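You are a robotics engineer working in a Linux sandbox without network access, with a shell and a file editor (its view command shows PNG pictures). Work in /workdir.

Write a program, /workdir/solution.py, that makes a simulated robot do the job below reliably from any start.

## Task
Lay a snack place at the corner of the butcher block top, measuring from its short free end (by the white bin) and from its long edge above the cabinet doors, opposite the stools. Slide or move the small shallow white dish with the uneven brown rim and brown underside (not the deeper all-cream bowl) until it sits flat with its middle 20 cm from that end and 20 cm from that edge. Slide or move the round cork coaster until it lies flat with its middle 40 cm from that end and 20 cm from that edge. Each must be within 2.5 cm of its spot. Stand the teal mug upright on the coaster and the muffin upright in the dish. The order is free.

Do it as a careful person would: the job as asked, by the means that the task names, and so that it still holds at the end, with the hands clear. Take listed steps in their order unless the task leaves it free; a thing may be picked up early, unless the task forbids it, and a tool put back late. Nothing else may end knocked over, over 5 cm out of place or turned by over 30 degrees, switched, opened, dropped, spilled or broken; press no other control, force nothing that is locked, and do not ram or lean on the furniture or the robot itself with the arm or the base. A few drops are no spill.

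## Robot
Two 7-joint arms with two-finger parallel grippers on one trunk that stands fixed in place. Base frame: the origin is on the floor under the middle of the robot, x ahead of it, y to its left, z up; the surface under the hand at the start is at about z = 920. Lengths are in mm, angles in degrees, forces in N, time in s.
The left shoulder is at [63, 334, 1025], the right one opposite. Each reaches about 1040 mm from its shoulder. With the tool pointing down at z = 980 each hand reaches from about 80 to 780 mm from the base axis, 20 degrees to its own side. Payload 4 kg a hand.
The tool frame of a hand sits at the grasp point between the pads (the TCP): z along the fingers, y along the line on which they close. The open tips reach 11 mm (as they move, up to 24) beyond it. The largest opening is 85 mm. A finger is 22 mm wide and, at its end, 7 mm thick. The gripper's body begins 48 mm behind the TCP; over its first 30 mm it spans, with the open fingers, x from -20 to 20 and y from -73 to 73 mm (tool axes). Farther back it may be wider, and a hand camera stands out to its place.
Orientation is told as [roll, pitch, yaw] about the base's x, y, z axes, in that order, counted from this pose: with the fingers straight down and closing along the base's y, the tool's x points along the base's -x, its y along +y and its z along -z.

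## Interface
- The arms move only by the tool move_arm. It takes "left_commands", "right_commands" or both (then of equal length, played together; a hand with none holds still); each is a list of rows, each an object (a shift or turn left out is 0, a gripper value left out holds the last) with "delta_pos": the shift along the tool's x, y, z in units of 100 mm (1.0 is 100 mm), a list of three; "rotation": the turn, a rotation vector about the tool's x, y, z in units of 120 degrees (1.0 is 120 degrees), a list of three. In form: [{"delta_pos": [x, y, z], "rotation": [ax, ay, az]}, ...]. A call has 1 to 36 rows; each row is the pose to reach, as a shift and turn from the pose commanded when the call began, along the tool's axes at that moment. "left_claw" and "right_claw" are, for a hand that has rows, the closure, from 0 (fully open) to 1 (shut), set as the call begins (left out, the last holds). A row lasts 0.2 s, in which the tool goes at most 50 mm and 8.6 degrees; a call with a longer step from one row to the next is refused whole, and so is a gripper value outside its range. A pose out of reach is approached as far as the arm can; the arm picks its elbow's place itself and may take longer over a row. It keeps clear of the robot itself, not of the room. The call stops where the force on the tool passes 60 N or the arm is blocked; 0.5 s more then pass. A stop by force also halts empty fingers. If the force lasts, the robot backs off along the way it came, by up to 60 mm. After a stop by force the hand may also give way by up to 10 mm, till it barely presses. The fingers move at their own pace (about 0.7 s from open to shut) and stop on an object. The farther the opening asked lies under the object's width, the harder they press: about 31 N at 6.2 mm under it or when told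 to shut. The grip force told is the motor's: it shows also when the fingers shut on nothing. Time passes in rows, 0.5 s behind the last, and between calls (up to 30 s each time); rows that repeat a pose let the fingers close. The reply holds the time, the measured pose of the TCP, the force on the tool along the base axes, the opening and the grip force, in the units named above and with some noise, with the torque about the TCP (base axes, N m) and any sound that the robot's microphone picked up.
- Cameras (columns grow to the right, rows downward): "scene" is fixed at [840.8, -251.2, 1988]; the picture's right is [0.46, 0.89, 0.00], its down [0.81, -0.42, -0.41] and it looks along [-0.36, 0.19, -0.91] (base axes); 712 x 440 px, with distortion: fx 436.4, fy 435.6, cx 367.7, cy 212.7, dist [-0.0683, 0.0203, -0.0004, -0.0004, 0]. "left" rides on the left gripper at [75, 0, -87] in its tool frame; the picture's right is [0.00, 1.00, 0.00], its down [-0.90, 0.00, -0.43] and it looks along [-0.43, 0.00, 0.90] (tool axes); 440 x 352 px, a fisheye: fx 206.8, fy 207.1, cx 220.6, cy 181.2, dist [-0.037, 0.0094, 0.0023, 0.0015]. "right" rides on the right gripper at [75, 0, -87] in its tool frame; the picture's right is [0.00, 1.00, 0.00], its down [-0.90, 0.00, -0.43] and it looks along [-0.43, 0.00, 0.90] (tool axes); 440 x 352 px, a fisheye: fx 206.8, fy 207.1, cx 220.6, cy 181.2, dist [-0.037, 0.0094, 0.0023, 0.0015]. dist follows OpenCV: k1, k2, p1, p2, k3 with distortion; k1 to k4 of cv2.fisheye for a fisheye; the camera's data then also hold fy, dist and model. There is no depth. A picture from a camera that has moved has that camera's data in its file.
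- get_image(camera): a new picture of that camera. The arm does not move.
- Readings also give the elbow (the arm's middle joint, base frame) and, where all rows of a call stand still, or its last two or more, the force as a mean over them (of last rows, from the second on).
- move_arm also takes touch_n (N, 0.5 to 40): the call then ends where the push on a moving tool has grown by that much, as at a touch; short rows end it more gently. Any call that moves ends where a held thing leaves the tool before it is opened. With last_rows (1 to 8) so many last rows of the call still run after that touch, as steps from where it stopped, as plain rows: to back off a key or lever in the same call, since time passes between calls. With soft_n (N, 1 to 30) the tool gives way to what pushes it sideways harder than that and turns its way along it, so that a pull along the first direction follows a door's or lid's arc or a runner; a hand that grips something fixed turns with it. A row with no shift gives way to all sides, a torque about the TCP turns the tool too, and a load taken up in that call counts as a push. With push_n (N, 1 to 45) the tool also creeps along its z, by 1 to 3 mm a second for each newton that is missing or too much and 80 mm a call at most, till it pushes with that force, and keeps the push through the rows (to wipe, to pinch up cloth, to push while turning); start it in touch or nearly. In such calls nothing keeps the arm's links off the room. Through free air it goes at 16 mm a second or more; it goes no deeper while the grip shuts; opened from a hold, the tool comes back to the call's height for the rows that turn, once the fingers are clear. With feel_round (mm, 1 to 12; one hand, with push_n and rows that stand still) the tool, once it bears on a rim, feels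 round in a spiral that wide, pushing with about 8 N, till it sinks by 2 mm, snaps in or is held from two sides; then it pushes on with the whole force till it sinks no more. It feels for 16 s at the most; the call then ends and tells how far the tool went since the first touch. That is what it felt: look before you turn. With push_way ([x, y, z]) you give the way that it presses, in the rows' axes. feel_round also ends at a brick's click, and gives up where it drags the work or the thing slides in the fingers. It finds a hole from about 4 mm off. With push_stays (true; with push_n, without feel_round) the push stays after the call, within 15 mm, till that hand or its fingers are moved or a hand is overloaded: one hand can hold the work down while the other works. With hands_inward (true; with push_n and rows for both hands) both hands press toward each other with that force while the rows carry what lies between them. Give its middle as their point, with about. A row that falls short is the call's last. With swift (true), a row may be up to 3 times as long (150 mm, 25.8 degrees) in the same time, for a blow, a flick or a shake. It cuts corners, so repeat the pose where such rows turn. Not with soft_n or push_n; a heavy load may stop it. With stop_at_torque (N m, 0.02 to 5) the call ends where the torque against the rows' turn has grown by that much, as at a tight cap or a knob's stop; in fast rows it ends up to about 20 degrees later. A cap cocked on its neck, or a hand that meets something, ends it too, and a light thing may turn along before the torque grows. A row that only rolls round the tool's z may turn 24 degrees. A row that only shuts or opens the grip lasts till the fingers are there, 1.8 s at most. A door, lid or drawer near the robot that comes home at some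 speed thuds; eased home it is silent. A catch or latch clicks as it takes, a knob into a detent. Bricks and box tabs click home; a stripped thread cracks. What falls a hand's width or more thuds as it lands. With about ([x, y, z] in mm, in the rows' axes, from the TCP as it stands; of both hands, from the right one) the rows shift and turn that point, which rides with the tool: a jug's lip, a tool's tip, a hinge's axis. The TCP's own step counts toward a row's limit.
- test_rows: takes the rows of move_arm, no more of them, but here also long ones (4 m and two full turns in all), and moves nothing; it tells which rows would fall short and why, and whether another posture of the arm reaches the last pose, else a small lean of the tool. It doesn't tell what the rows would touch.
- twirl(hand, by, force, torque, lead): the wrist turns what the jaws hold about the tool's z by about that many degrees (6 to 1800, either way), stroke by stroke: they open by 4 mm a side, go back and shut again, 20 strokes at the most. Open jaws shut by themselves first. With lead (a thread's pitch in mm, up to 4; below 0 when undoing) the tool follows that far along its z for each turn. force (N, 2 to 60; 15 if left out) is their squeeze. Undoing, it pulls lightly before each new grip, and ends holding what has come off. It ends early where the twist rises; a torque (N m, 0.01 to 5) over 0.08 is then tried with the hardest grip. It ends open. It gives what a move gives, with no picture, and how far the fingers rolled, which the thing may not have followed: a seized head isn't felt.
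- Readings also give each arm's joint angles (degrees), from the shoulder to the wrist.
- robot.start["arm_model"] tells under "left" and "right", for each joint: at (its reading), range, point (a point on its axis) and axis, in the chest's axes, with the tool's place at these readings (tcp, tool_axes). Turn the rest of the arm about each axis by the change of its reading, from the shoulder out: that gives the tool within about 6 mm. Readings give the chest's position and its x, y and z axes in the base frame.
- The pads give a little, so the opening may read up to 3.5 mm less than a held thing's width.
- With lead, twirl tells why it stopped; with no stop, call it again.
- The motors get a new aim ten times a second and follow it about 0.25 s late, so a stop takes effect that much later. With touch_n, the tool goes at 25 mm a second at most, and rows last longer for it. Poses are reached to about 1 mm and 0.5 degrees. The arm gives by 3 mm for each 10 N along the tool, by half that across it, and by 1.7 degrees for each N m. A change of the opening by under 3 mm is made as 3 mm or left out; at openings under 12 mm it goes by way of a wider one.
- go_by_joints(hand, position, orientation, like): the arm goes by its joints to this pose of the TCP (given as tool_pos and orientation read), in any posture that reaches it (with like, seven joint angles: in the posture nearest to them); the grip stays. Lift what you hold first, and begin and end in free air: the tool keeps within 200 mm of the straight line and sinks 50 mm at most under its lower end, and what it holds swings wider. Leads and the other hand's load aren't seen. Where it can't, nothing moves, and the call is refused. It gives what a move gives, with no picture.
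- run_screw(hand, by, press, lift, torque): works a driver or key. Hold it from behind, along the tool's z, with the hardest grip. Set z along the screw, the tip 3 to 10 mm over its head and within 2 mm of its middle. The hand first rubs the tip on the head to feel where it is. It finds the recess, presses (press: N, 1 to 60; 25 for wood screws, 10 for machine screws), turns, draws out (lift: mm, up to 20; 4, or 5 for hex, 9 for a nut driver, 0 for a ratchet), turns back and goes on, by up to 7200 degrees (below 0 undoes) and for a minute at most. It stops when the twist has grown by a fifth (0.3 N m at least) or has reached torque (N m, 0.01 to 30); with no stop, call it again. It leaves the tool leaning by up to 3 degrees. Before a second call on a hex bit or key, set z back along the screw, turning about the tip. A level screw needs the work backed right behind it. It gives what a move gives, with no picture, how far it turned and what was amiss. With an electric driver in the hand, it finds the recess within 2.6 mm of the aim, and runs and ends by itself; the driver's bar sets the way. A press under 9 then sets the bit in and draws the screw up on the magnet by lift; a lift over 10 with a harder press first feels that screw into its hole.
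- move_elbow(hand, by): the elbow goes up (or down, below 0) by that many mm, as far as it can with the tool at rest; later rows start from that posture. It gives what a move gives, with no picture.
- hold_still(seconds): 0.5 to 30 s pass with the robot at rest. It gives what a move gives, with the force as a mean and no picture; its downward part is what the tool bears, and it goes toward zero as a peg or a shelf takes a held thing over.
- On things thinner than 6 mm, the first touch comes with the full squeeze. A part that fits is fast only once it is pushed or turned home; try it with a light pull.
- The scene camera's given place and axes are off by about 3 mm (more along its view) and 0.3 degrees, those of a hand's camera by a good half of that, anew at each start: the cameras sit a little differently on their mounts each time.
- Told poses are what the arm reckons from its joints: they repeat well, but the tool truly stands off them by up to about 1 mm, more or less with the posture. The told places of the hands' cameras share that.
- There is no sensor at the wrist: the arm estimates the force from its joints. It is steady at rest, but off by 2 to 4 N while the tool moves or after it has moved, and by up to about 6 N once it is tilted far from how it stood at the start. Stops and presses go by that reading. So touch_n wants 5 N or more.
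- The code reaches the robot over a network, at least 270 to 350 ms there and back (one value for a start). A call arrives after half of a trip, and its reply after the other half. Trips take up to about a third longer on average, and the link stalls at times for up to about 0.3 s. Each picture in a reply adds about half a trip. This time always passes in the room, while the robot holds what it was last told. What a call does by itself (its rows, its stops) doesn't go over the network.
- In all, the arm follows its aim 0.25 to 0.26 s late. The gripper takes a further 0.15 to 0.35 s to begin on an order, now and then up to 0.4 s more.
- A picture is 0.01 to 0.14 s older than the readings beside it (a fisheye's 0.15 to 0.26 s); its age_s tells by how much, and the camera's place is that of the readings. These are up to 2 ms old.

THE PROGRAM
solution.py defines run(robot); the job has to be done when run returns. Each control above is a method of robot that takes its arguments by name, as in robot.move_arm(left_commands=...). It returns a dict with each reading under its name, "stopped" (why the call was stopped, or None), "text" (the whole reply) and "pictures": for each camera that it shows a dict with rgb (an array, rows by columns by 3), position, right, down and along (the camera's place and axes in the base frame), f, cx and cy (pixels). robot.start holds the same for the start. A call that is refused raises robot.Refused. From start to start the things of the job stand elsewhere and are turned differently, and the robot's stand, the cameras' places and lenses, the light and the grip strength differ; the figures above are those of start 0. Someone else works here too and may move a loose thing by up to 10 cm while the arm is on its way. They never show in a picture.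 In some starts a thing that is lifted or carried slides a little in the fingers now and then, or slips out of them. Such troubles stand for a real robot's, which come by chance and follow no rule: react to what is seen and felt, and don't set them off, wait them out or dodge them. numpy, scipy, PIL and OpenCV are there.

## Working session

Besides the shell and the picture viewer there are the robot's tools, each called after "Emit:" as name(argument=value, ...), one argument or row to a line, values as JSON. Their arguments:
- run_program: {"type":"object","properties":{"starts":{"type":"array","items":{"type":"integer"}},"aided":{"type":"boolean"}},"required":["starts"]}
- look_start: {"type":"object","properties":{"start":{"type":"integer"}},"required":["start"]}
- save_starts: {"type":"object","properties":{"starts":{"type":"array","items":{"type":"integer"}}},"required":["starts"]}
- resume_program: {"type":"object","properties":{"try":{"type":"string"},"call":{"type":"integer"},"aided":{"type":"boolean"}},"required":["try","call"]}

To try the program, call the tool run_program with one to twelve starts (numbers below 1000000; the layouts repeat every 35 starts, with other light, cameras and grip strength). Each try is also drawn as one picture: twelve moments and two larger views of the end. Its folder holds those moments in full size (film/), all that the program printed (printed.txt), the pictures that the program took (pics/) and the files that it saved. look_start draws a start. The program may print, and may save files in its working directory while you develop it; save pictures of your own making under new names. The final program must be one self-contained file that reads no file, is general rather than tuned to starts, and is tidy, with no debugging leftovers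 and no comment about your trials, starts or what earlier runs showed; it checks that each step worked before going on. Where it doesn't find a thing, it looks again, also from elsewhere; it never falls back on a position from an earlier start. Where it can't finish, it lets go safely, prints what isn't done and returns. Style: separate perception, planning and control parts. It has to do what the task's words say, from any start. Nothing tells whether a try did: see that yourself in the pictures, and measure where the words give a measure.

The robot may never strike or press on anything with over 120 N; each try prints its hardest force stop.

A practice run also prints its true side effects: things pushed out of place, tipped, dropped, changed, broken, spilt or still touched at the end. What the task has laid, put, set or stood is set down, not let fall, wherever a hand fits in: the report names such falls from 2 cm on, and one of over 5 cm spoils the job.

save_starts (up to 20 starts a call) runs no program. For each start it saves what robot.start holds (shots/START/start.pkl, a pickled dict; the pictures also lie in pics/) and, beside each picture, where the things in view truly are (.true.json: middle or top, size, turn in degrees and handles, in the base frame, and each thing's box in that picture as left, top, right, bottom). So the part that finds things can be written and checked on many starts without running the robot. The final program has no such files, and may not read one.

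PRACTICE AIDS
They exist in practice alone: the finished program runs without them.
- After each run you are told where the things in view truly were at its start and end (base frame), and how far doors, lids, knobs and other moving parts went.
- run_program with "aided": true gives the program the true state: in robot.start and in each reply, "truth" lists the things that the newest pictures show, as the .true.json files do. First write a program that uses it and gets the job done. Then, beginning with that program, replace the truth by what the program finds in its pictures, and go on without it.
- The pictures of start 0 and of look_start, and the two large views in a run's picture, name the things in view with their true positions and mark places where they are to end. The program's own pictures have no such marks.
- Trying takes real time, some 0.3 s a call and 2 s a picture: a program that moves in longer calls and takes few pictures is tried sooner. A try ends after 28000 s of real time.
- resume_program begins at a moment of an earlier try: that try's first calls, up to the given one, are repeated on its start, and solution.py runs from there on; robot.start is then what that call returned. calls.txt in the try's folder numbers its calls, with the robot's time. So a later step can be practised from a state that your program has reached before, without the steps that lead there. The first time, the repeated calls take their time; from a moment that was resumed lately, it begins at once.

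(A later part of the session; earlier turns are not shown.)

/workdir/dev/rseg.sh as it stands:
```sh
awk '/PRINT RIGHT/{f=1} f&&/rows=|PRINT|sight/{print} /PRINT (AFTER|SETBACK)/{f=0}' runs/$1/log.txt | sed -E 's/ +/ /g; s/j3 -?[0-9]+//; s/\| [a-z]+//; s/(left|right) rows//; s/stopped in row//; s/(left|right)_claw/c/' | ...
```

```bash
cd /workdir && grep -nE "RIGHTING|rows=|PRINT|sight muffin" runs/043_start1005/log.txt | sed -n 1,200p | sed -E 's/ +/ /g; s/j3 -?[0-9]+//; s/\| [a-z]+//; s/(left|right) rows//; s/stopped in row//; s/(left|right)_claw/c/; s/np.float64//g' | cut -c1-200 | awk 'NR>12' | head -150
```

```text
53: #32 t=202.4 =1 {'c': 0.0} [526.4, -395.1, 1227.6] F [0.9, -0.7, 1.0] w 85.3 0.0   [596. 174.] z953.0 tilt74 yaw-157.0 
61: #35 t=208.0 =1 {'c': 0.0} [657.6, -162.6, 1139.2] F [-1.1, -0.1, 1.1] w 85.3 0.0   [596. 174.] z953.0 tilt74 yaw-157.0 
67:RIGHTING Thing(xy=array([588.9, 177.3]), floor=0.0, turn=145.35958803344954, lying=True) (Grip(hand='left', height=35.0, lean=30, skew=(-18.05145395001327), roll=180.0, ahead=0.0, aside=0.0, openin
70: #39 t=215.9 =1 {'c': 0.0} [241.9, -736.1, 1189.9] F [-1.4, 0.8, 2.3] w 85.3 0.1   [596. 174.] z953.0 tilt74 yaw-157.0 
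73: #42 t=222.2 =1 {'c': 0.0} [529.4, 218.3, 1080.2] F [-0.6, 3.1, 0.3] w 85.3 0.0   [596. 174.] z953.0 tilt74 yaw-157.0 
74: #43 t=224.3 =6 {} [564.0, 194.9, 1006.2] F [-1.4, 2.4, 0.9] w 85.3 0.1   [596. 174.] z953.0 tilt74 yaw-157.0 
75: #44 t=227.6 =9 {'touch_n': 8} [588.7, 177.1, 955.4] F [-0.2, 1.7, 0.0] w 85.3 0.1   [596. 174.] z953.0 tilt74 yaw-157.0 
76: #45 t=229.1 =1 {'c': 0.12} [588.7, 177.4, 955.6] F [-0.1, 1.9, 0.0] w 75.2 0.0   [596. 173.] z953.0 tilt73 yaw-158.0 
77: #46 t=230.3 =2 {} [588.7, 177.4, 955.5] F [0.0, 1.9, 0.1] w 75.2 0.2   [596. 173.] z953.0 tilt73 yaw-158.0 
78: #47 t=231.9 =1 {'c': 0.15} [588.7, 177.4, 955.5] F [-0.1, 2.1, 0.1] w 72.5 0.3   [596. 172.] z953.0 tilt73 yaw-160.0 
79: #48 t=233.1 =2 {} [588.7, 177.4, 955.5] F [0.0, 2.0, -0.1] w 72.5 0.0   [596. 172.] z953.0 tilt73 yaw-160.0 
80: #49 t=234.7 =1 {'c': 0.19} [589.1, 177.4, 956.8] F [-1.3, 2.8, 3.3] w 63.2 7.8   [596. 171.] z953.0 tilt73 yaw-162.0 
81: #50 t=235.5 =2 {} [588.8, 177.6, 955.3] F [-0.8, 2.3, 0.4] w 68.9 0.6   [596. 171.] z953.0 tilt73 yaw-161.0 STOP  1 (left hand): the held thing left the tool; the commanded p 
82: #51 t=236.8 =2 {} [588.8, 177.6, 955.4] F [-1.1, 2.3, 0.1] w 68.9 0.1   [596. 171.] z953.0 tilt73 yaw-161.0 
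83: #52 t=238.1 =1 {'c': 0.23} [588.6, 177.6, 955.8] F [-1.5, 2.5, 1.2] w 66.8 1.7   [596. 171.] z953.0 tilt73 yaw-161.0 
84: #53 t=239.4 =2 {} [588.7, 177.5, 955.5] F [-1.2, 2.3, 1.0] w 66.4 1.3   [596. 171.] z953.0 tilt73 yaw-161.0 
85: #54 t=240.8 =1 {'c': 0.26} [588.5, 177.6, 956.1] F [-1.7, 2.7, 1.8] w 63.6 2.3   [596. 170.] z953.0 tilt73 yaw-162.0 
86: #55 t=242.1 =2 {} [588.5, 177.5, 955.9] F [-1.5, 2.6, 1.5] w 63.6 1.9   [596. 170.] z953.0 tilt73 yaw-162.0 
87: #56 t=244.0 =5 {} [589.8, 177.4, 981.6] F [-1.6, 1.1, -1.0] w 63.2 1.6   [595. 172.] z978.0 tilt66 yaw-172.0 
88: #57 t=249.7 =24 {} [588.6, 177.4, 981.9] F [0.6, 0.5, -0.4] w 63.2 1.6   [586. 168.] z963.0 tilt42 yaw93.0 
89: #58 t=251.3 =4 {} [588.3, 176.7, 972.3] F [0.0, 1.4, 2.6] w 63.6 3.4   [586. 168.] z963.0 tilt42 yaw93.0 
90: #59 t=252.8 =1 {'c': 0.0} [588.4, 176.7, 970.2] F [0.4, 1.1, 0.6] w 85.3 0.0   [597. 185.] z953.0 tilt74 yaw132.0 
91: #60 t=255.3 =8 {} [566.2, 103.2, 1080.8] F [-0.4, 1.5, -0.4] w 85.3 0.1   [597. 185.] z953.0 tilt74 yaw132.0 
93: #62 t=260.9 =1 {'c': 0.0} [537.6, 192.6, 1181.3] F [-1.5, 0.9, 0.2] w 85.3 0.1   [597. 185.] z953.0 tilt74 yaw132.0 
97:sight muffin [600.5 192.3] err [3.5 7.3] floor 0.0 lying turn 73.44047449417839 132.0
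100:sight muffin [600.5 192.4] err [3.5 7.4] floor 0.0 lying turn 73.49831969130018 132.0
103: #66 t=270.2 =1 {'c': 0.0} [242.4, 736.2, 1189.9] F [-0.6, 0.1, 1.0] w 85.3 0.0   [597. 185.] z953.0 tilt74 yaw132.0 
109:RIGHTING Thing(xy=array([600.5, 192.4]), floor=0.0, turn=73.49831969130018, lying=True) (Grip(hand='left', height=35.0, lean=30, skew=(-91.74472778671407), roll=180.0, ahead=0.0, aside=0.0, openin
112: #70 t=280.9 =1 {'c': 0.0} [620.9, 261.5, 1080.3] F [-1.5, 1.7, 0.5] w 85.3 0.1   [597. 185.] z953.0 tilt74 yaw132.0 
113: #71 t=283.0 =6 {} [609.0, 221.6, 1006.2] F [-1.0, 1.6, 0.3] w 85.3 0.1   [597. 185.] z953.0 tilt74 yaw132.0 
114: #72 t=286.3 =9 {'touch_n': 8} [600.2, 192.0, 955.1] F [-1.2, 0.3, 1.3] w 85.3 0.1   [597. 185.] z953.0 tilt74 yaw132.0 
115: #73 t=287.8 =1 {'c': 0.12} [600.5, 192.3, 955.4] F [-1.2, 0.2, 1.4] w 75.2 0.1   [597. 185.] z953.0 tilt74 yaw132.0 
116: #74 t=289.1 =2 {} [600.5, 192.3, 955.4] F [-1.2, 0.3, 1.3] w 75.2 0.0   [597. 185.] z953.0 tilt74 yaw132.0 
117: #75 t=290.6 =1 {'c': 0.15} [600.5, 192.3, 955.4] F [-1.1, 0.2, 1.4] w 72.5 0.1   [597. 185.] z953.0 tilt74 yaw132.0 
118: #76 t=291.9 =2 {} [600.5, 192.3, 955.4] F [-1.1, 0.1, 1.4] w 72.5 0.3   [597. 185.] z953.0 tilt74 yaw132.0 
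119: #77 t=293.6 =1 {'c': 0.19} [600.6, 192.4, 955.1] F [-1.3, 0.3, 2.0] w 69.5 1.3   [596. 185.] z953.0 tilt74 yaw131.0 
120: #78 t=294.9 =2 {} [600.6, 192.5, 955.2] F [-1.3, 0.5, 1.5] w 68.9 0.7   [596. 185.] z953.0 tilt74 yaw131.0 
121: #79 t=296.4 =1 {'c': 0.23} [600.6, 192.8, 955.7] F [-1.2, 0.9, 2.4] w 66.8 1.5   [596. 185.] z953.0 tilt74 yaw131.0 
122: #80 t=297.7 =2 {} [600.4, 192.6, 955.4] F [-1.3, 0.6, 2.0] w 66.4 1.7   [596. 185.] z953.0 tilt74 yaw131.0 
123: #81 t=298.9 =5 {} [600.2, 192.8, 968.5] F [-0.5, 1.5, -0.7] w 66.4 0.9   [598. 190.] z959.0 tilt61 yaw112.0 STOP  3 (left hand): the held thing left the tool; the commanded p 
124: #82 t=302.4 =13 {} [601.0, 192.1, 982.5] F [0.8, 2.0, -0.2] w 66.4 0.6   [602. 195.] z962.0 tilt50 yaw96.0 
125: #83 t=304.8 =4 {} [600.4, 192.1, 971.0] F [0.9, 1.0, -1.0] w 65.9 0.3   [608. 204.] z953.0 tilt73 yaw134.0 
126: #84 t=307.0 =1 {'c': 0.0} [600.3, 192.1, 971.0] F [1.6, 0.5, -1.2] w 84.8 0.0   [610. 204.] z953.0 tilt74 yaw141.0 
127: #85 t=309.4 =8 {} [579.4, 118.2, 1079.6] F [0.1, 0.8, -2.0] w 84.8 0.0   [610. 204.] z953.0 tilt74 yaw141.0 
129: #87 t=315.3 =1 {'c': 0.0} [548.8, 206.6, 1181.1] F [-1.3, 1.7, 0.3] w 84.8 0.1   [610. 204.] z953.0 tilt74 yaw141.0 
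133:sight muffin [612.1 211.2] err [2.1 7.2] floor 0.0 lying turn 83.26125787374299 141.0
136:sight muffin [612.2 211.3] err [2.2 7.3] floor 0.0 lying turn 82.8744805962065 141.0
139: #91 t=324.4 =1 {'c': 0.0} [242.2, 735.9, 1190.1] F [0.2, 0.1, -0.3] w 84.8 0.1   [610. 204.] z953.0 tilt74 yaw141.0 
145: #95 t=331.8 =1 {'c': 0.0} [560.0, 222.8, 1181.6] F [-0.1, 2.1, -1.1] w 84.8 0.1   [610. 204.] z953.0 tilt74 yaw141.0 
149:sight muffin [613. 211.4] err [3. 7.4] floor 0.0 lying turn 83.38507477661778 141.0
152:sight muffin [613. 211.3] err [3. 7.3] floor 0.0 lying turn 83.20082356244727 141.0
155:RIGHTING Thing(xy=array([613. , 211.3]), floor=0.0, turn=83.20082356244727, lying=True) (Grip(hand='left', height=35.0, lean=30, skew=(-84.22149199067074), roll=180.0, ahead=0.0, aside=0.0, openin
157: #98 t=342.7 =1 {'c': 0.0} [622.0, 283.2, 1080.6] F [-1.0, 0.7, 1.0] w 84.8 0.1   [610. 204.] z953.0 tilt74 yaw141.0 
158: #99 t=344.8 =6 {} [616.3, 240.7, 1006.1] F [-1.2, 1.7, 0.6] w 84.8 0.1   [610. 204.] z953.0 tilt74 yaw141.0 
159: #100 t=348.1 =9 {'touch_n': 8} [613.1, 210.8, 955.5] F [-1.3, 1.5, 0.9] w 84.8 0.1   [610. 204.] z953.0 tilt74 yaw141.0 
160: #101 t=349.6 =1 {'c': 0.12} [613.1, 211.2, 955.8] F [-1.2, 1.6, 1.0] w 74.8 0.0   [610. 204.] z953.0 tilt74 yaw141.0 
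161: #102 t=350.9 =2 {} [613.1, 211.2, 955.8] F [-1.2, 1.6, 1.0] w 74.8 0.1   [610. 204.] z953.0 tilt74 yaw141.0 
162: #103 t=352.4 =1 {'c': 0.15} [613.1, 211.2, 955.8] F [-1.4, 1.6, 1.0] w 72.0 0.0   [610. 204.] z953.0 tilt74 yaw141.0 
163: #104 t=353.6 =2 {} [613.1, 211.2, 955.8] F [-1.3, 1.5, 0.9] w 72.0 0.1   [610. 204.] z953.0 tilt74 yaw141.0 
164: #105 t=355.2 =1 {'c': 0.19} [613.2, 211.4, 955.8] F [-1.3, 2.0, 1.6] w 69.5 0.8   [610. 204.] z953.0 tilt74 yaw141.0 
165: #106 t=356.5 =2 {} [613.1, 211.2, 955.5] F [-1.3, 1.7, 1.3] w 69.3 0.4   [610. 204.] z953.0 tilt74 yaw141.0 
166: #107 t=358.0 =1 {'c': 0.23} [613.2, 211.6, 956.1] F [-1.4, 2.3, 2.3] w 66.4 2.1   [610. 204.] z953.0 tilt74 yaw141.0 
167: #108 t=359.3 =2 {} [613.1, 211.3, 955.7] F [-1.4, 1.8, 1.6] w 65.9 1.9   [610. 204.] z953.0 tilt74 yaw140.0 
168: #109 t=360.5 =5 {} [612.8, 211.4, 968.6] F [-1.6, 0.8, 0.2] w 65.5 1.7   [611. 209.] z961.0 tilt58 yaw119.0 STOP  3 (left hand): the held thing left the tool; the commanded p 
169: #110 t=363.9 =13 {} [613.1, 211.3, 982.0] F [1.4, 0.3, -1.0] w 65.5 1.3   [614. 210.] z963.0 tilt46 yaw103.0 
170: #111 t=365.6 =4 {} [612.6, 211.6, 971.7] F [0.2, 0.8, 1.5] w 65.5 1.3   [614. 213.] z962.0 tilt51 yaw105.0 
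171: #112 t=367.1 =1 {'c': 0.0} [612.6, 211.5, 971.5] F [0.6, 0.4, 0.6] w 85.3 0.1   [617. 226.] z953.0 tilt72 yaw129.0 
172: #113 t=369.6 =8 {} [603.6, 135.7, 1079.7] F [0.7, -0.5, -1.3] w 85.3 0.0   [623. 226.] z953.0 tilt74 yaw144.0 
174: #115 t=375.3 =1 {'c': 0.0} [560.6, 222.5, 1182.1] F [-1.6, 1.8, -0.5] w 85.3 0.0   [623. 226.] z953.0 tilt74 yaw144.0 
178:sight muffin [623.8 234. ] err [0.8 8. ] floor 0.0 lying turn 86.314864222361 144.0
181:sight muffin [623.7 233.7] err [0.7 7.7] floor 0.0 lying turn 86.07698507427368 144.0
184: #119 t=384.4 =1 {'c': 0.0} [243.1, 736.3, 1189.6] F [0.1, 1.1, -0.3] w 85.3 0.0   [623. 226.] z953.0 tilt74 yaw144.0 
190:RIGHTING Thing(xy=array([623.7, 233.7]), floor=0.0, turn=86.07698507427368, lying=True) (Grip(hand='left', height=35.0, lean=20, skew=(-83.78403536446459), roll=180.0, ahead=0.0, aside=0.0, openin
193: #123 t=394.6 =1 {'c': 0.0} [627.1, 279.2, 1080.3] F [1.2, 0.8, 0.7] w 85.3 0.2   [623. 226.] z953.0 tilt74 yaw144.0 
194: #124 t=396.7 =6 {} [624.5, 254.0, 1011.1] F [-0.4, 1.7, 1.0] w 85.3 0.1   [623. 226.] z953.0 tilt74 yaw144.0 
195: #125 t=400.0 =9 {'touch_n': 8} [623.8, 233.8, 954.6] F [-0.7, 1.4, 1.5] w 85.3 0.0   [623. 226.] z953.0 tilt74 yaw144.0 
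196: #126 t=401.5 =1 {'c': 0.12} [623.9, 234.1, 954.9] F [-0.7, 1.3, 1.5] w 75.2 0.0   [623. 226.] z953.0 tilt74 yaw144.0 
197: #127 t=402.8 =2 {} [623.9, 234.1, 954.9] F [-0.7, 1.3, 1.5] w 75.2 0.1   [623. 226.] z953.0 tilt74 yaw144.0 
198: #128 t=404.4 =1 {'c': 0.15} [623.9, 234.1, 954.9] F [-0.5, 1.4, 1.6] w 72.5 0.0   [622. 226.] z953.0 tilt73 yaw143.0 
199: #129 t=405.6 =2 {} [623.9, 234.1, 954.9] F [-0.7, 1.4, 1.6] w 72.5 0.5   [622. 226.] z953.0 tilt73 yaw143.0 
200: #130 t=407.2 =1 {'c': 0.19} [623.9, 234.5, 955.8] F [-0.9, 1.9, 3.5] w 67.6 17.3   [621. 226.] z953.0 tilt73 yaw143.0 
201: #131 t=408.0 =2 {} [623.8, 233.6, 955.2] F [-0.5, 0.7, 0.8] w 69.5 0.4   [621. 226.] z953.0 tilt73 yaw143.0 STOP  1 (left hand): the held thing left the tool; the commanded p 
202: #132 t=409.3 =2 {} [623.8, 233.7, 955.2] F [-0.7, 1.0, 0.8] w 69.5 0.9   [621. 226.] z953.0 tilt73 yaw143.0 
203: #133 t=410.7 =1 {'c': 0.23} [623.6, 234.1, 955.8] F [-0.8, 1.4, 2.1] w 66.8 1.9   [621. 226.] z953.0 tilt73 yaw142.0 
204: #134 t=412.0 =2 {} [623.5, 233.8, 955.2] F [-0.7, 1.0, 1.5] w 66.4 1.4   [621. 226.] z953.0 tilt73 yaw142.0 
205: #135 t=413.2 =1 {'c': 0.26} [623.8, 234.0, 955.8] F [-0.8, 1.5, 2.3] w 63.6 2.8   [621. 226.] z953.0 tilt73 yaw142.0 
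206: #136 t=414.5 =2 {} [623.6, 233.9, 955.7] F [-0.8, 1.5, 2.2] w 63.6 2.7   [621. 226.] z953.0 tilt73 yaw142.0 
207: #137 t=416.3 =5 {} [624.2, 233.4, 981.5] F [-1.1, 1.1, -0.8] w 63.2 1.8   [623. 230.] z975.0 tilt58 yaw122.0 
208: #138 t=419.0 =14 {} [623.7, 234.2, 982.7] F [-0.9, 0.0, -1.0] w 63.2 1.5   [623. 226.] z967.0 tilt50 yaw103.0 STOP  10 (left hand): the held thing left the tool; the commanded 
209: #139 t=420.7 =4 {} [623.6, 234.1, 972.8] F [-0.2, -0.3, 3.8] w 63.2 2.7   [623. 226.] z961.0 tilt51 yaw103.0 
210: #140 t=422.2 =1 {'c': 0.0} [623.3, 234.0, 971.8] F [0.0, -0.9, -0.2] w 85.3 0.0   [633. 240.] z953.0 tilt74 yaw145.0 
211: #141 t=424.5 =7 {} [612.3, 177.3, 1079.6] F [0.1, 0.5, -0.1] w 85.3 0.1   [633. 240.] z953.0 tilt74 yaw145.0 
213: #143 t=430.3 =1 {'c': 0.0} [571.2, 243.1, 1180.6] F [-0.3, 2.0, -0.3] w 85.3 0.0   [633. 240.] z953.0 tilt74 yaw145.0 
217:sight muffin [634.2 247.7] err [1.2 7.7] floor 0.0 lying turn 86.59354749307586 145.0
220:sight muffin [634.1 247.6] err [1.1 7.6] floor 0.0 lying turn 86.97145213348193 145.0
223: #147 t=439.5 =1 {'c': 0.0} [242.9, 735.5, 1189.9] F [-0.1, 0.7, -1.1] w 85.3 0.0   [633. 240.] z953.0 tilt74 yaw145.0 
229:RIGHTING Thing(xy=array([634.1, 247.6]), floor=0.0, turn=86.97145213348193, lying=True) (Grip(hand='left', height=35.0, lean=30, skew=(-84.42312139610897), roll=180.0, ahead=0.0, aside=0.0, openin
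232: #151 t=450.1 =1 {'c': 0.0} [638.2, 320.0, 1079.7] F [-0.8, 2.0, 0.2] w 85.3 0.1   [633. 240.] z953.0 tilt74 yaw145.0 
233: #152 t=452.1 =6 {} [634.4, 277.1, 1007.2] F [0.3, 2.5, 0.2] w 85.3 0.0   [633. 240.] z953.0 tilt74 yaw145.0 
234: #153 t=455.4 =9 {'touch_n': 8} [634.6, 247.0, 954.7] F [-0.7, 1.4, 1.7] w 85.3 0.0   [633. 240.] z953.0 tilt74 yaw145.0 
235: #154 t=456.9 =1 {'c': 0.12} [634.8, 247.3, 954.9] F [-0.4, 1.3, 1.1] w 75.2 0.1   [633. 240.] z953.0 tilt74 yaw145.0 
236: #155 t=458.1 =2 {} [634.8, 247.4, 955.0] F [-0.3, 1.2, 1.1] w 75.2 0.1   [633. 240.] z953.0 tilt74 yaw145.0 
237: #156 t=459.7 =1 {'c': 0.15} [634.8, 247.3, 955.0] F [-0.2, 1.3, 1.2] w 72.0 0.2   [633. 240.] z953.0 tilt74 yaw145.0 
238: #157 t=460.9 =2 {} [634.8, 247.4, 955.0] F [-0.4, 1.2, 1.1] w 72.0 0.0   [633. 240.] z953.0 tilt74 yaw145.0 
239: #158 t=462.6 =1 {'c': 0.19} [634.8, 247.6, 955.2] F [-0.4, 1.4, 1.6] w 69.5 0.5   [633. 240.] z953.0 tilt74 yaw145.0 
240: #159 t=463.8 =2 {} [634.8, 247.5, 954.9] F [-0.3, 1.3, 1.4] w 69.3 0.5   [633. 240.] z953.0 tilt74 yaw145.0 
241: #160 t=465.1 =1 {'c': 0.23} [634.8, 247.8, 955.5] F [-0.5, 1.8, 2.5] w 66.4 2.3   [633. 240.] z953.0 tilt74 yaw145.0 
242: #161 t=466.5 =2 {} [634.7, 247.5, 955.1] F [-0.5, 1.6, 1.9] w 65.9 1.5   [632. 240.] z953.0 tilt74 yaw145.0 
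243: #162 t=468.1 =1 {'c': 0.26} [634.8, 247.8, 955.6] F [-0.4, 1.6, 2.1] w 64.0 2.5   [632. 240.] z953.0 tilt74 yaw145.0 
244: #163 t=469.4 =2 {} [634.7, 247.8, 955.5] F [-0.5, 1.8, 2.3] w 64.0 2.3   [632. 240.] z953.0 tilt74 yaw145.0 
245: #164 t=471.0 =5 {} [634.6, 247.8, 976.5] F [-0.7, 0.7, -0.4] w 63.6 1.7   [633. 242.] z970.0 tilt65 yaw128.0 STOP  4 (left hand): the held thing left the tool; the commanded p 
246: #165 t=474.6 =14 {} [634.4, 247.5, 982.2] F [0.6, -0.3, 0.3] w 63.6 2.2   [635. 243.] z963.0 tilt43 yaw100.0 
247: #166 t=476.3 =4 {} [634.4, 247.7, 971.9] F [1.6, 0.0, 1.6] w 63.6 2.2   [635. 244.] z963.0 tilt44 yaw101.0 
248: #167 t=477.8 =1 {'c': 0.0} [634.4, 247.8, 970.9] F [1.0, -0.3, -1.0] w 85.3 0.1   [638. 262.] z953.0 tilt72 yaw122.0 
249: #168 t=480.2 =8 {} [621.8, 171.0, 1079.6] F [0.7, 1.3, -1.1] w 85.3 0.1   [645. 262.] z953.0 tilt74 yaw140.0 
251: #170 t=486.2 =1 {'c': 0.0} [580.8, 256.0, 1181.5] F [-0.6, 1.7, 0.1] w 85.3 0.1   [645. 262.] z953.0 tilt74 yaw140.0 
255:sight muffin [646.6 269.4] err [1.6 7.4] floor 0.0 lying turn 82.0961344097486 140.0
258:sight muffin [646.7 269.7] err [1.7 7.7] floor 0.0 lying turn 81.72416184832015 140.0
261: #174 t=495.0 =1 {'c': 0.0} [241.8, 735.9, 1189.9] F [0.7, 1.0, -0.3] w 85.3 0.0   [645. 262.] z953.0 tilt74 yaw140.0 
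267: #178 t=502.6 =1 {'c': 0.0} [593.5, 276.4, 1181.4] F [-1.1, 2.3, -0.4] w 85.3 0.0   [645. 262.] z953.0 tilt74 yaw140.0 
271:sight muffin [646.7 268.9] err [1.7 6.9] floor 0.0 lying turn 81.48066778580845 140.0
274:sight muffin [646.6 268.9] err [1.6 6.9] floor 0.0 lying turn 82.0989301544979 140.0
277:RIGHTING Thing(xy=array([646.6, 268.9]), floor=0.0, turn=82.0989301544979, lying=True) (Grip(hand='left', height=35.0, lean=-30, skew=(88.46738931991183), roll=180.0, ahead=0.0, aside=0.0, opening
279: #181 t=513.1 =1 {'c': 0.0} [656.9, 339.6, 1079.9] F [-0.7, 1.0, 1.9] w 85.3 0.1   [645. 262.] z953.0 tilt74 yaw140.0 
280: #182 t=515.2 =6 {} [649.5, 298.8, 1006.2] F [-0.8, 1.3, 0.3] w 85.3 0.1   [645. 262.] z953.0 tilt74 yaw140.0 
281: #183 t=518.5 =9 {'touch_n': 8} [647.4, 268.3, 954.6] F [-0.1, 1.4, 1.8] w 85.3 0.0   [645. 262.] z953.0 tilt74 yaw140.0 
282: #184 t=520.1 =1 {'c': 0.12} [647.4, 268.5, 955.5] F [-0.3, 1.4, 1.7] w 75.2 0.1   [645. 262.] z953.0 tilt74 yaw140.0 
283: #185 t=521.4 =2 {} [647.4, 268.5, 955.5] F [-0.2, 1.3, 1.8] w 75.2 0.0   [645. 262.] z953.0 tilt74 yaw140.0 
284: #186 t=523.0 =1 {'c': 0.15} [647.4, 268.5, 955.5] F [-0.2, 1.3, 1.9] w 72.5 0.1   [645. 262.] z953.0 tilt74 yaw140.0 
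285: #187 t=524.2 =2 {} [647.4, 268.5, 955.5] F [-0.2, 1.4, 1.9] w 72.5 0.1   [645. 262.] z953.0 tilt74 yaw140.0 
286: #188 t=525.8 =1 {'c': 0.19} [647.5, 268.7, 955.8] F [0.0, 1.6, 2.0] w 69.5 0.6   [644. 262.] z953.0 tilt74 yaw140.0 
287: #189 t=526.6 =2 {} [647.4, 268.7, 956.0] F [-0.1, 1.4, 1.9] w 78.8 0.0   [644. 262.] z953.0 tilt74 yaw140.0 STOP  2 (left hand): the held thing left the tool; the commanded p 
288: #190 t=527.9 =2 {} [647.3, 269.1, 956.1] F [-0.2, 1.6, 2.1] w 69.3 0.7   [644. 262.] z953.0 tilt74 yaw140.0 
289: #191 t=529.2 =1 {'c': 0.23} [647.4, 269.4, 956.7] F [-0.3, 2.0, 3.1] w 66.4 2.5   [644. 262.] z953.0 tilt74 yaw140.0 
290: #192 t=530.4 =2 {} [647.3, 269.1, 956.2] F [-0.3, 1.8, 2.6] w 65.9 1.3   [644. 262.] z953.0 tilt74 yaw140.0 
291: #193 t=531.8 =2 {} [647.4, 269.1, 956.2] F [-0.4, 1.6, 2.4] w 65.9 1.7   [644. 262.] z953.0 tilt74 yaw140.0 
292: #194 t=533.0 =5 {} [647.1, 268.9, 971.0] F [-0.9, 2.8, -0.6] w 65.5 0.9   [646. 267.] z961.0 tilt59 yaw118.0 STOP  3 (left hand): the held thing left the tool; the commanded p 
293: #195 t=536.9 =14 {} [646.5, 209.0, 982.1] F [0.3, 1.4, -0.1] w 65.5 1.8   [648. 212.] z964.0 tilt28 yaw92.0 
294: #196 t=538.6 =4 {} [646.2, 208.0, 970.9] F [-1.1, 0.2, 1.4] w 65.9 2.6   [647. 209.] z964.0 tilt23 yaw92.0 
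295: #197 t=540.1 =1 {'c': 0.0} [646.3, 209.3, 970.7] F [-1.1, 1.0, 0.5] w 85.3 0.0   [648. 192.] z958.0 tilt1 yaw92.0 
296: #198 t=542.5 =8 {} [627.8, 134.4, 1079.3] F [0.0, 1.2, 0.0] w 85.3 0.0   [648. 192.] z957.0 tilt0 yaw92.0 
298: #200 t=549.8 =1 {'c': 0.0} [594.7, 219.9, 1180.6] F [-0.2, 1.8, 0.2] w 85.3 0.0   [648. 192.] z957.0 tilt0 yaw92.0 
301:sight muffin [647.6 188.9] err [-0.4 -3.1] floor 0.0 turn 92.0 92.0
303:sight muffin [647.6 188.9] err [-0.4 -3.1] floor 0.0 turn 92.0 92.0
306: #204 t=557.2 =1 {'c': 0.0} [242.7, 736.2, 1189.5] F [-0.2, 2.1, 0.3] w 85.3 0.0   [648. 192.] z957.0 tilt0 yaw92.0 
315: #208 t=566.5 =1 {'c': 0.0} [624.3, 183.1, 1080.1] F [-1.5, 2.8, -0.4] w 85.3 0.1   [648. 192.] z957.0 tilt0 yaw92.0 
318:sight muffin [648.6 187.9] err [ 0.6 -4.1] floor 0.0 turn 92.0 92.0
319: #210 t=568.8 =4 {} [637.3, 184.1, 1028.6] F [-0.6, 2.3, -0.8] w 85.3 0.0   [648. 192.] z957.0 tilt0 yaw92.0 
322:sight muffin [648.6 187.9] err [ 0.6 -4.1] floor 0.0 turn 92.0 92.0
323: #212 t=570.6 =1 {} [637.6, 185.5, 1020.0] F [-1.1, 1.9, -0.2] w 85.3 0.1   [648. 192.] z957.0 tilt0 yaw92.0 
```

```bash
cd /workdir && ls runs | tail -30; for r in runs/032_*; do echo $r; bash dev/rseg.sh $(basename $r) | head -40; done | head -120
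```

```text
034_start130
034_start131
034_start132
034_start133
034_start134
034_start135
034_start136
034_start137
034_start19
034_start24
035_start1000
035_start1001
035_start1002
035_start1003
035_start1004
035_start1005
035_start1006
035_start1007
035_start1008
035_start1009
035_start1010
035_start1011
036_start1009
037_start1009
038_start1009
039_start1009
040_start1009
041_start1009
042_start1005
043_start1005
runs/032_start101
PRINT RIGHT left 50 -15.0 -65 612 60
 #157 t=316.6 =1 {'c': 0.0} [610.0, 187.6, 1079.9] F [-0.1, -1.7, 1.8] w 85.2 0.1   [597. 27.] z951.0 tilt76 yaw179.0 
 #158 t=319.5 =10 {} [601.8, 84.1, 993.6] F [0.9, -1.3, 1.6] w 85.2 0.0   [597. 27.] z951.0 tilt76 yaw179.0 
 #159 t=322.8 =9 {'touch_n': 8} [598.8, 39.0, 954.7] F [0.7, -0.4, 1.3] w 85.2 0.1   [597. 27.] z951.0 tilt76 yaw179.0 
 #160 t=324.2 =1 {'c': 0.12} [599.1, 39.4, 954.8] F [0.7, -0.7, 1.2] w 75.1 0.0   [597. 27.] z951.0 tilt76 yaw179.0 
 #161 t=325.5 =2 {} [599.1, 39.4, 954.8] F [0.8, -0.6, 1.2] w 75.1 0.1   [597. 27.] z951.0 tilt76 yaw179.0 
 #162 t=327.1 =1 {'c': 0.15} [599.0, 39.4, 954.8] F [0.4, -0.8, 1.2] w 72.0 0.1   [598. 27.] z951.0 tilt76 yaw179.0 
 #163 t=328.3 =2 {} [599.0, 39.4, 954.8] F [0.4, -0.8, 1.1] w 72.0 0.1   [598. 27.] z951.0 tilt76 yaw179.0 
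 #164 t=329.9 =1 {'c': 0.19} [599.0, 39.5, 954.9] F [0.4, -0.6, 1.4] w 69.1 0.6   [599. 27.] z951.0 tilt76 yaw179.0 
 #165 t=331.2 =2 {} [599.0, 39.4, 954.9] F [0.5, -0.7, 1.5] w 69.1 0.6   [599. 27.] z951.0 tilt76 yaw179.0 
 #166 t=333.3 =1 {'c': 0.23} [598.8, 39.2, 954.8] F [0.8, 0.4, 0.3] w 66.0 1.2   [598. 25.] z951.0 tilt76 yaw179.0 STOP  1 (left hand): the held thing left the tool; the 
 #167 t=334.6 =2 {} [598.9, 39.3, 954.8] F [1.1, 0.9, 0.8] w 66.0 1.4   [598. 25.] z951.0 tilt76 yaw179.0 
 #168 t=335.9 =1 {'c': 0.26} [599.2, 39.7, 955.6] F [0.4, 1.1, 2.4] w 61.7 2.9   [598. 24.] z951.0 tilt76 yaw179.0 
 #169 t=337.1 =2 {} [599.2, 39.7, 955.6] F [0.6, 0.8, 3.6] w 61.9 3.2   [598. 24.] z951.0 tilt76 yaw179.0 
 #170 t=339.1 =5 {} [598.3, 38.2, 982.0] F [1.3, -0.5, -0.6] w 61.7 2.4   [598. 23.] z977.0 tilt69 yaw-179.0 
 #171 t=342.6 =13 {} [547.1, 67.1, 981.4] F [1.9, -0.1, 0.6] w 61.7 2.3   [547. 66.] z966.0 tilt1 yaw-170.0 
 #172 t=344.3 =4 {} [545.9, 67.6, 972.6] F [0.7, -0.6, 3.1] w 61.9 2.9   [546. 67.] z958.0 tilt0 yaw-170.0 
 #173 t=345.9 =1 {'c': 0.0} [545.8, 67.6, 970.9] F [1.8, -0.8, 1.1] w 85.2 0.0   [546. 67.] z957.0 tilt0 yaw-170.0 
 #174 t=348.2 =7 {} [543.4, 37.9, 1079.1] F [2.0, 0.6, 1.2] w 85.2 0.0   [546. 67.] z957.0 tilt0 yaw-170.0 
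 #176 t=353.4 =1 {'c': 0.0} [499.3, 92.9, 1181.6] F [2.0, 0.8, 0.7] w 85.2 0.0   [546. 67.] z957.0 tilt0 yaw-170.0 
sight muffin [547.3 65.6] err [ 1.3 -1.4] floor 0.0 turn 192.0 -170.0
sight muffin [547.3 65.6] err [ 1.3 -1.4] floor 0.0 turn 192.0 -170.0
PRINT AFTER Thing(xy=array([547.3, 65.6]), floor=0.0, turn=192.0, lying=False)
PRINT RIGHT left 20 20 -55 688 120
 #229 t=456.0 =1 {'c': 0.0} [672.0, 73.7, 1080.1] F [2.0, 0.4, 1.2] w 85.2 0.1   [678. 40.] z949.0 tilt79 yaw-161.0 
 #230 t=458.2 =6 {} [676.4, 48.7, 1011.1] F [2.3, -0.4, 1.6] w 85.2 0.0   [678. 40.] z949.0 tilt79 yaw-161.0 
 #231 t=461.6 =9 {'touch_n': 8} [679.7, 28.5, 954.8] F [2.4, 0.1, 0.7] w 85.2 0.0   [678. 40.] z949.0 tilt79 yaw-161.0 
 #232 t=463.0 =1 {'c': 0.12} [679.8, 28.8, 955.1] F [2.4, -0.1, 0.7] w 75.1 0.0   [678. 40.] z949.0 tilt79 yaw-161.0 
 #233 t=464.3 =2 {} [679.8, 28.8, 955.1] F [2.5, -0.2, 0.7] w 75.1 0.1   [678. 40.] z949.0 tilt79 yaw-161.0 
 #234 t=465.9 =1 {'c': 0.15} [679.9, 28.8, 955.1] F [2.3, 0.0, 0.7] w 72.5 0.1   [678. 40.] z949.0 tilt79 yaw-161.0 
 #235 t=467.2 =2 {} [679.8, 28.8, 955.1] F [2.3, -0.1, 0.7] w 72.5 0.1   [678. 40.] z949.0 tilt79 yaw-161.0 
 #236 t=468.8 =1 {'c': 0.19} [679.7, 28.7, 955.2] F [2.0, -0.6, 0.7] w 69.6 0.6   [678. 41.] z949.0 tilt79 yaw-160.0 
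 #237 t=470.1 =2 {} [679.8, 28.7, 955.2] F [2.0, -0.7, 0.8] w 69.6 0.2   [678. 41.] z949.0 tilt79 yaw-160.0 
 #238 t=472.2 =1 {'c': 0.23} [679.3, 28.4, 954.8] F [0.9, 0.0, 0.3] w 66.5 1.1   [678. 41.] z949.0 tilt79 yaw-160.0 STOP  1 (left hand): the held thing left the tool; the
 #239 t=473.6 =2 {} [679.3, 28.5, 954.9] F [1.0, -0.2, 0.8] w 66.5 1.1   [678. 41.] z949.0 tilt79 yaw-160.0 
 #240 t=475.2 =1 {'c': 0.26} [679.4, 28.6, 955.2] F [2.0, 0.1, 3.2] w 63.1 2.2   [678. 41.] z949.0 tilt79 yaw-160.0 STOP  1 (left hand): the held thing left the tool; the
 #241 t=476.5 =2 {} [679.4, 28.7, 955.2] F [1.5, 0.4, 2.1] w 63.1 1.7   [678. 41.] z949.0 tilt79 yaw-160.0 
 #242 t=477.9 =3 {} [679.1, 28.7, 967.2] F [1.7, -0.6, -0.2] w 62.9 1.8   [679. 37.] z959.0 tilt59 yaw-149.0 
 #243 t=481.2 =12 {} [572.1, 81.2, 966.6] F [2.0, 0.5, 0.3] w 63.1 2.0   [571. 90.] z958.0 tilt61 yaw-150.0 
 #244 t=482.9 =4 {} [572.3, 82.6, 955.6] F [1.6, -0.4, 0.9] w 62.9 1.3   [571. 94.] z949.0 tilt79 yaw-159.0 
runs/032_start104
PRINT RIGHT right 55 -10.0 78 594 0
 #116 t=243.8 =1 {'c': 0.0} [647.5, -318.0, 1079.8] F [-2.5, 0.3, -0.4] w 85.2 0.0   [ 623. -133.] z953.0 tilt74 yaw-25.0 
 #117 t=247.1 =12 {} [631.5, -189.0, 989.7] F [-2.2, -0.2, -1.8] w 85.2 0.0   [ 623. -133.] z953.0 tilt74 yaw-25.0 
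 #118 t=250.4 =9 {'touch_n': 8} [624.5, -140.3, 954.8] F [-1.1, -0.7, -1.6] w 85.2 0.0   [ 623. -133.] z953.0 tilt74 yaw-25.0 
 #119 t=251.9 =1 {'c': 0.12} [624.2, -140.6, 955.3] F [-1.9, -0.4, -1.7] w 75.2 0.1   [ 623. -133.] z953.0 tilt74 yaw-25.0 
 #120 t=253.1 =2 {} [624.2, -140.6, 955.3] F [-1.9, -0.4, -1.7] w 75.2 0.0   [ 623. -133.] z953.0 tilt74 yaw-25.0 
 #121 t=254.7 =1 {'c': 0.15} [624.2, -140.6, 955.3] F [-1.8, -0.4, -1.6] w 72.4 0.1   [ 624. -132.] z953.0 tilt73 yaw-26.0 
 #122 t=255.9 =2 {} [624.2, -140.6, 955.3] F [-1.9, -0.4, -1.6] w 72.4 0.2   [ 624. -132.] z953.0 tilt73 yaw-26.0 
 #123 t=257.5 =1 {'c': 0.19} [624.2, -140.6, 955.3] F [-1.9, -0.6, -1.8] w 69.6 0.7   [ 625. -132.] z953.0 tilt73 yaw-27.0 
 #124 t=258.8 =2 {} [624.2, -140.6, 955.3] F [-1.8, -0.5, -1.7] w 69.6 0.2   [ 625. -132.] z953.0 tilt73 yaw-27.0 
 #125 t=260.6 =1 {'c': 0.23} [624.1, -140.8, 954.7] F [-2.2, -0.2, -2.1] w 66.8 0.1   [ 625. -131.] z953.0 tilt73 yaw-29.0 STOP  1 (right hand): the held thing left the t
 #126 t=261.8 =2 {} [624.1, -140.8, 954.7] F [-1.9, -0.2, -2.0] w 66.8 1.3   [ 625. -131.] z953.0 tilt73 yaw-29.0 
 #127 t=263.1 =2 {} [624.1, -140.8, 954.7] F [-1.9, -0.2, -1.9] w 66.8 0.9   [ 625. -131.] z953.0 tilt73 yaw-29.0 
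 #128 t=264.5 =1 {'c': 0.26} [624.1, -141.1, 955.2] F [-2.1, -1.0, -0.6] w 62.4 3.0   [ 625. -130.] z953.0 tilt73 yaw-29.0 
 #129 t=265.8 =2 {} [624.1, -141.1, 955.2] F [-1.8, -1.0, -0.1] w 62.4 2.9   [ 625. -130.] z953.0 tilt73 yaw-29.0 
 #130 t=267.6 =5 {} [624.8, -140.4, 981.9] F [-1.8, 0.4, -2.4] w 62.4 2.8   [ 625. -129.] z980.0 tilt73 yaw-29.0 
 #131 t=271.1 =13 {} [624.2, -141.4, 980.5] F [-0.8, -1.1, -1.3] w 62.4 3.0   [ 626. -139.] z970.0 tilt8 yaw-61.0 
 #132 t=272.8 =4 {} [624.7, -140.2, 971.8] F [-0.3, -0.8, -1.2] w 62.4 2.0   [ 626. -137.] z961.0 tilt8 yaw-61.0 
 #133 t=274.2 =1 {'c': 0.0} [624.7, -140.2, 972.3] F [-0.3, -0.8, -0.4] w 85.2 0.1   [ 626. -131.] z957.0 tilt0 yaw-67.0 
 #134 t=276.5 =7 {} [621.8, -121.8, 1079.7] F [0.1, 0.5, -2.0] w 85.2 0.0   [ 626. -131.] z957.0 tilt0 yaw-67.0 
 #136 t=282.3 =1 {'c': 0.0} [574.0, -158.8, 1180.7] F [0.8, -1.5, 0.0] w 85.2 0.0   [ 626. -131.] z957.0 tilt0 yaw-67.0 
sight muffin [ 626.6 -128.8] err [0.6 2.2] floor 0.0 turn 296.0 -67.0
sight muffin [ 626.6 -128.8] err [0.6 2.2] floor 0.0 turn 296.0 -67.0
PRINT AFTER Thing(xy=array([ 626.6, -128.8]), floor=0.0, turn=296.0, lying=False)
PRINT RIGHT right 40 -25.0 65 643 120
 #250 t=514.1 =1 {'c': 0.0} [241.8, 735.9, 1190.2] F [2.2, -0.8, 0.1] w 85.2 0.1   [608. 10.] z952.0 tilt74 yaw-116.0 
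 #253 t=521.9 =1 {'c': 0.0} [622.6, -104.2, 1080.4] F [-1.5, 0.9, -0.9] w 85.2 0.0   [608. 10.] z952.0 tilt74 yaw-116.0 
 #254 t=524.3 =8 {} [615.6, -38.0, 999.9] F [-0.8, 0.2, -0.4] w 85.2 0.1   [608. 10.] z952.0 tilt74 yaw-116.0 
 #255 t=527.5 =9 {'touch_n': 8} [612.0, 0.4, 955.4] F [-0.7, -1.0, -0.3] w 85.2 0.1   [608. 10.] z952.0 tilt74 yaw-116.0 
 #256 t=529.0 =1 {'c': 0.12} [612.1, 0.1, 955.5] F [-1.0, -1.5, -0.1] w 75.6 0.8   [611. 11.] z952.0 tilt74 yaw-119.0 
 #257 t=530.2 =2 {} [612.1, 0.2, 955.3] F [-1.1, -1.3, -0.2] w 75.6 0.2   [611. 11.] z952.0 tilt74 yaw-119.0 
 #258 t=531.5 =1 {'c': 0.15} [612.3, -0.2, 956.0] F [-1.2, -1.9, 0.8] w 72.0 2.2   [611. 11.] z952.0 tilt74 yaw-118.0 
 #259 t=532.8 =2 {} [612.2, -0.1, 955.7] F [-1.3, -1.9, 0.6] w 72.0 1.6   [611. 11.] z952.0 tilt74 yaw-118.0 
 #260 t=534.0 =1 {'c': 0.19} [612.2, -0.5, 956.3] F [-1.1, -2.1, 1.1] w 69.2 3.4   [611. 11.] z952.0 tilt74 yaw-117.0 
 #261 t=535.2 =2 {} [612.2, -0.5, 956.2] F [-1.1, -2.3, 1.3] w 69.2 2.8   [611. 11.] z952.0 tilt74 yaw-117.0 
 #262 t=537.1 =5 {} [612.0, 0.9, 981.4] F [-0.3, -1.8, -3.5] w 68.8 2.0   [612. 9.] z973.0 tilt44 yaw-99.0 
 #263 t=540.5 =13 {} [509.3, -61.8, 982.8] F [-0.8, -0.5, -0.3] w 68.8 3.0   [510. -66.] z961.0 tilt9 yaw-87.0 
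 #264 t=541.4 =5 {} [509.5, -61.6, 981.7] F [-0.5, -0.2, 1.2] w 68.8 2.4   [510. -66.] z960.0 tilt8 yaw-87.0 STOP  1 (right hand): the held thing left the tool; the comma
 #265 t=542.9 =1 {'c': 0.0} [509.4, -61.6, 981.5] F [-1.3, -0.5, -1.2] w 85.2 0.2   [516. -63.] z957.0 tilt0 yaw-87.0 
 #266 t=545.1 =7 {} [504.0, -15.7, 1079.6] F [0.7, -0.2, -1.7] w 85.2 0.1   [516. -63.] z957.0 tilt0 yaw-87.0 
runs/032_start125
PRINT RIGHT left 50 -15.0 -3 547 60
 #161 t=327.2 =1 {'c': 0.0} [409.8, 138.9, 1079.1] F [0.1, -1.7, 1.8] w 85.3 0.0   [545. 52.] z950.0 tilt79 yaw63.0 
 #162 t=330.7 =10 {} [496.8, 82.5, 993.9] F [-0.1, -1.8, 1.5] w 85.3 0.0   [545. 52.] z950.0 tilt79 yaw63.0 
 #163 t=334.0 =9 {'touch_n': 8} [534.9, 57.7, 954.8] F [-1.0, -1.8, 1.2] w 85.3 0.1   [545. 52.] z950.0 tilt79 yaw63.0 
 #164 t=335.6 =1 {'c': 0.12} [535.3, 58.2, 955.4] F [-0.1, -2.4, 2.4] w 75.2 0.1   [544. 52.] z950.0 tilt79 yaw63.0 
 #165 t=336.9 =2 {} [535.2, 58.2, 955.3] F [0.4, -2.3, 2.3] w 75.2 0.5   [544. 52.] z950.0 tilt79 yaw63.0 
 #166 t=338.4 =1 {'c': 0.15} [535.1, 58.3, 955.5] F [-0.2, -2.2, 2.5] w 72.5 0.3   [544. 51.] z950.0 tilt79 yaw63.0 
 #167 t=339.7 =2 {} [535.2, 58.3, 955.3] F [-0.2, -2.5, 2.5] w 72.5 0.2   [544. 51.] z950.0 tilt79 yaw63.0 
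 #168 t=341.2 =1 {'c': 0.19} [534.9, 58.4, 955.9] F [-0.9, -2.2, 3.4] w 69.3 2.1   [544. 51.] z950.0 tilt79 yaw63.0 
 #169 t=342.5 =2 {} [535.0, 58.3, 955.5] F [-0.5, -2.6, 3.2] w 69.3 1.9   [544. 51.] z950.0 tilt79 yaw63.0 
 #170 t=344.4 =5 {} [534.3, 56.9, 981.9] F [-0.7, -2.6, 0.8] w 68.9 0.7   [539. 53.] z969.0 tilt49 yaw78.0 
 #171 t=349.2 =13 {} [492.6, 82.9, 981.9] F [1.1, -0.5, -0.2] w 68.9 1.0   [491. 83.] z965.0 tilt22 yaw83.0 STOP  10 (left hand): the held thing left the tool; the comman
 #172 t=350.7 =1 {'c': 0.0} [492.4, 82.8, 981.7] F [0.6, -1.1, 1.5] w 85.3 0.1   [509. 73.] z957.0 tilt0 yaw84.0 
 #173 t=352.8 =6 {} [496.3, 80.9, 1080.3] F [-1.0, -1.6, 1.3] w 85.3 0.1   [509. 73.] z957.0 tilt0 yaw84.0 
PRINT SETBACK the left hand didn't get where it was sent:  10 (left hand): the held thing left the tool; the commanded pose is now the measured one
runs/032_start13
```

```bash
cd /workdir && cat dev/ed.py && cat dev/l3.py && cp -r src dev/src_v4 && sed -n 1,60p dev/wrap.py | cut -c1-200
```

```text
def sub(path, old, new, count=1):
    s=open(path).read(); assert old in s, (path, old[:60]); open(path,'w').write(s.replace(old,new,count))
def between(path, a, b, new):
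    s=open(path).read(); i=s.index(a); j=s.index(b,i) if b else len(s); open(path,'w').write(s[:i]+new+s[j:])
H,P,C,D,E=('src/a_head.py','src/b_perc.py','src/c_plan.py','src/d_ctrl.py','src/e_job.py')
import sys,time; sys.path.insert(0,'dev'); from sol import *
from multiprocessing import Pool
top=Top(np.array([320.,560]),0.); grid=Grid([100,-900],[1100,800],8.)
room=Room(top,grid,np.zeros(grid.shape,bool),{'dish':Thing(top.place(200,200)),'coaster':Thing(np.array([710.,-150])),'mug':Thing(np.array([560.,-380]),0,0.)})
def one(a):
    xy,t=np.array(a[0],float),a[1]; out=''
    for k in range(3):
        p=choose_righting(Thing(xy,0,t,True),room)
        if not p: return out+'NONE'
        g,u,pl=p; out+=f"{g.hand[0]}{g.lean:+.0f}@{g.skew:.0f}>{u.lean:+.0f}@{u.skew:.0f}/{distance(pl,xy):.0f}"
        if u.height!=LYING_HEIGHT: return out
        t=t+u.heading(pl)-g.heading(xy); xy=pl; out+=' THEN '
    return out+'LOOP'
t0=time.time()
with Pool(2) as P:
  for xy in ([600,210],[420,230],[360,150],[560,50],[650,330],[700,0],[820,-250],[850,0]):
    print(xy,*P.map(one,[(xy,t) for t in range(0,360,45)]),sep=' | ',flush=True)
print((time.time()-t0)/32)


# ---- practice logging only
import pickle as _pk
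_run=run
def run(robot):
    np.set_printoptions(precision=1,suppress=True,linewidth=200)
    L=open('log.txt','w'); truth={}; snaps=[]; last={'t':0,'name':'muffin'}
    def log(*a): L.write(' '.join(map(str,a))+'\n'); L.flush()
    TN=dict(dish='game dish',coaster='coaster',mug='mug',muffin='muffin',cup='muffin')
    def note(r):
        t=r.get('truth')
        for th in ((t['things'] if isinstance(t,dict) else t) if t else []): truth[th['name']]=th
    def txy(n):
        if TN[n] not in truth: return np.zeros(2)
        t=truth[TN[n]]; c=np.array(t['centre'][:2]); return c-19.5*unit(t['yaw']) if n=='mug' else c
    note(robot.start)
    J=lambda r,h:[round(x) for x in r[h+'_joint angles']]
    class P:
        start=robot.start; Refused=robot.Refused; n=0
        def move_arm(s,**k):
            r=robot.move_arm(**k); note(r); s.n+=1; h='left' if 'left_commands' in k else 'right'
            cur=last.get('name'); t=truth.get(TN.get(cur),None)
            log(f"  #{s.n} t={r['time_s']} {h} rows={len(k[h+'_commands'])}",{a:(round(b,2) if isinstance(b,float) else b) for a,b in k.items() if 'commands' not in a and a!='push_way'},r[h+'_tool_pos
            last['w']=r[h+'_width']; return r
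        def go_by_joints(s,**k):
            h=k['hand']; s.n+=1
            try: r=robot.go_by_joints(**k)
            except robot.Refused as e: log(f'  #{s.n} REFUSED',h,np.array(k['position']),np.array(k['like']),str(e)[:200]); raise
            note(r); log(f"  #{s.n} t={r['time_s']} {h} joints",r[h+'_tool_pos'],'off',round(float(distance(r[h+'_tool_pos'],k['position'])),1),J(r,h),'like',[round(x) for x in k['like']],('STOP '+r['
        def get_image(s,camera):
            r=robot.get_image(camera=camera); note(r); s.n+=1
            snaps.append(dict(tag=f"#{s.n} {last.get('name')}",cam=camera,pic=r['pictures'][camera],truth=dict(truth),opening=last.get('w'))); log(f'  #{s.n} picture',camera,len(snaps)-1); return r
    g=globals()
    def wrap(n,f):
        o=g[n]
        def w(*a,**k): r=o(*a,**k); f(r,*a,**k); return r
        g[n]=w
    wrap('candidates',lambda r,n,v,*a,**k: log('cand',n,[(round(float(s),2),(xy-txy(n)).round().tolist()) for s,xy in r[:3]]))
    wrap('sight',lambda r,n,*a: r and log('sight',n,r.xy,'err',r.xy-txy(n),'floor',r.floor,'lying' if r.lying else '','turn',r.turn,truth.get(TN[n],{}).get('yaw')))
    wrap('fit_top',lambda r,*a: log('top',r))
    wrap('shift_in_hand',lambda r,*a: log('SHIFT',round(r,1)))
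    def gr(r,n,th,goal,*a): last['name']=n; log('GRIP',n,th.xy,goal,r and (r.hand,r.lean,r.skew,r.roll,r.aside,r.closed),'rel',r and th.turn is not None and round((th.turn-r.heading(th.xy))%360))
    wrap('choose_grip',gr); wrap('choose_righting',lambda r,th,*a: (last.update(name='muffin'),log('RIGHTING',th,r)))
    import builtins
    g['print']=lambda *a:(log('PRINT',*a),builtins.print(*[str(x)[:110] for x in a]))
    try: _run(P())
    finally: _pk.dump(snaps,open('snaps.pkl','wb'))
```

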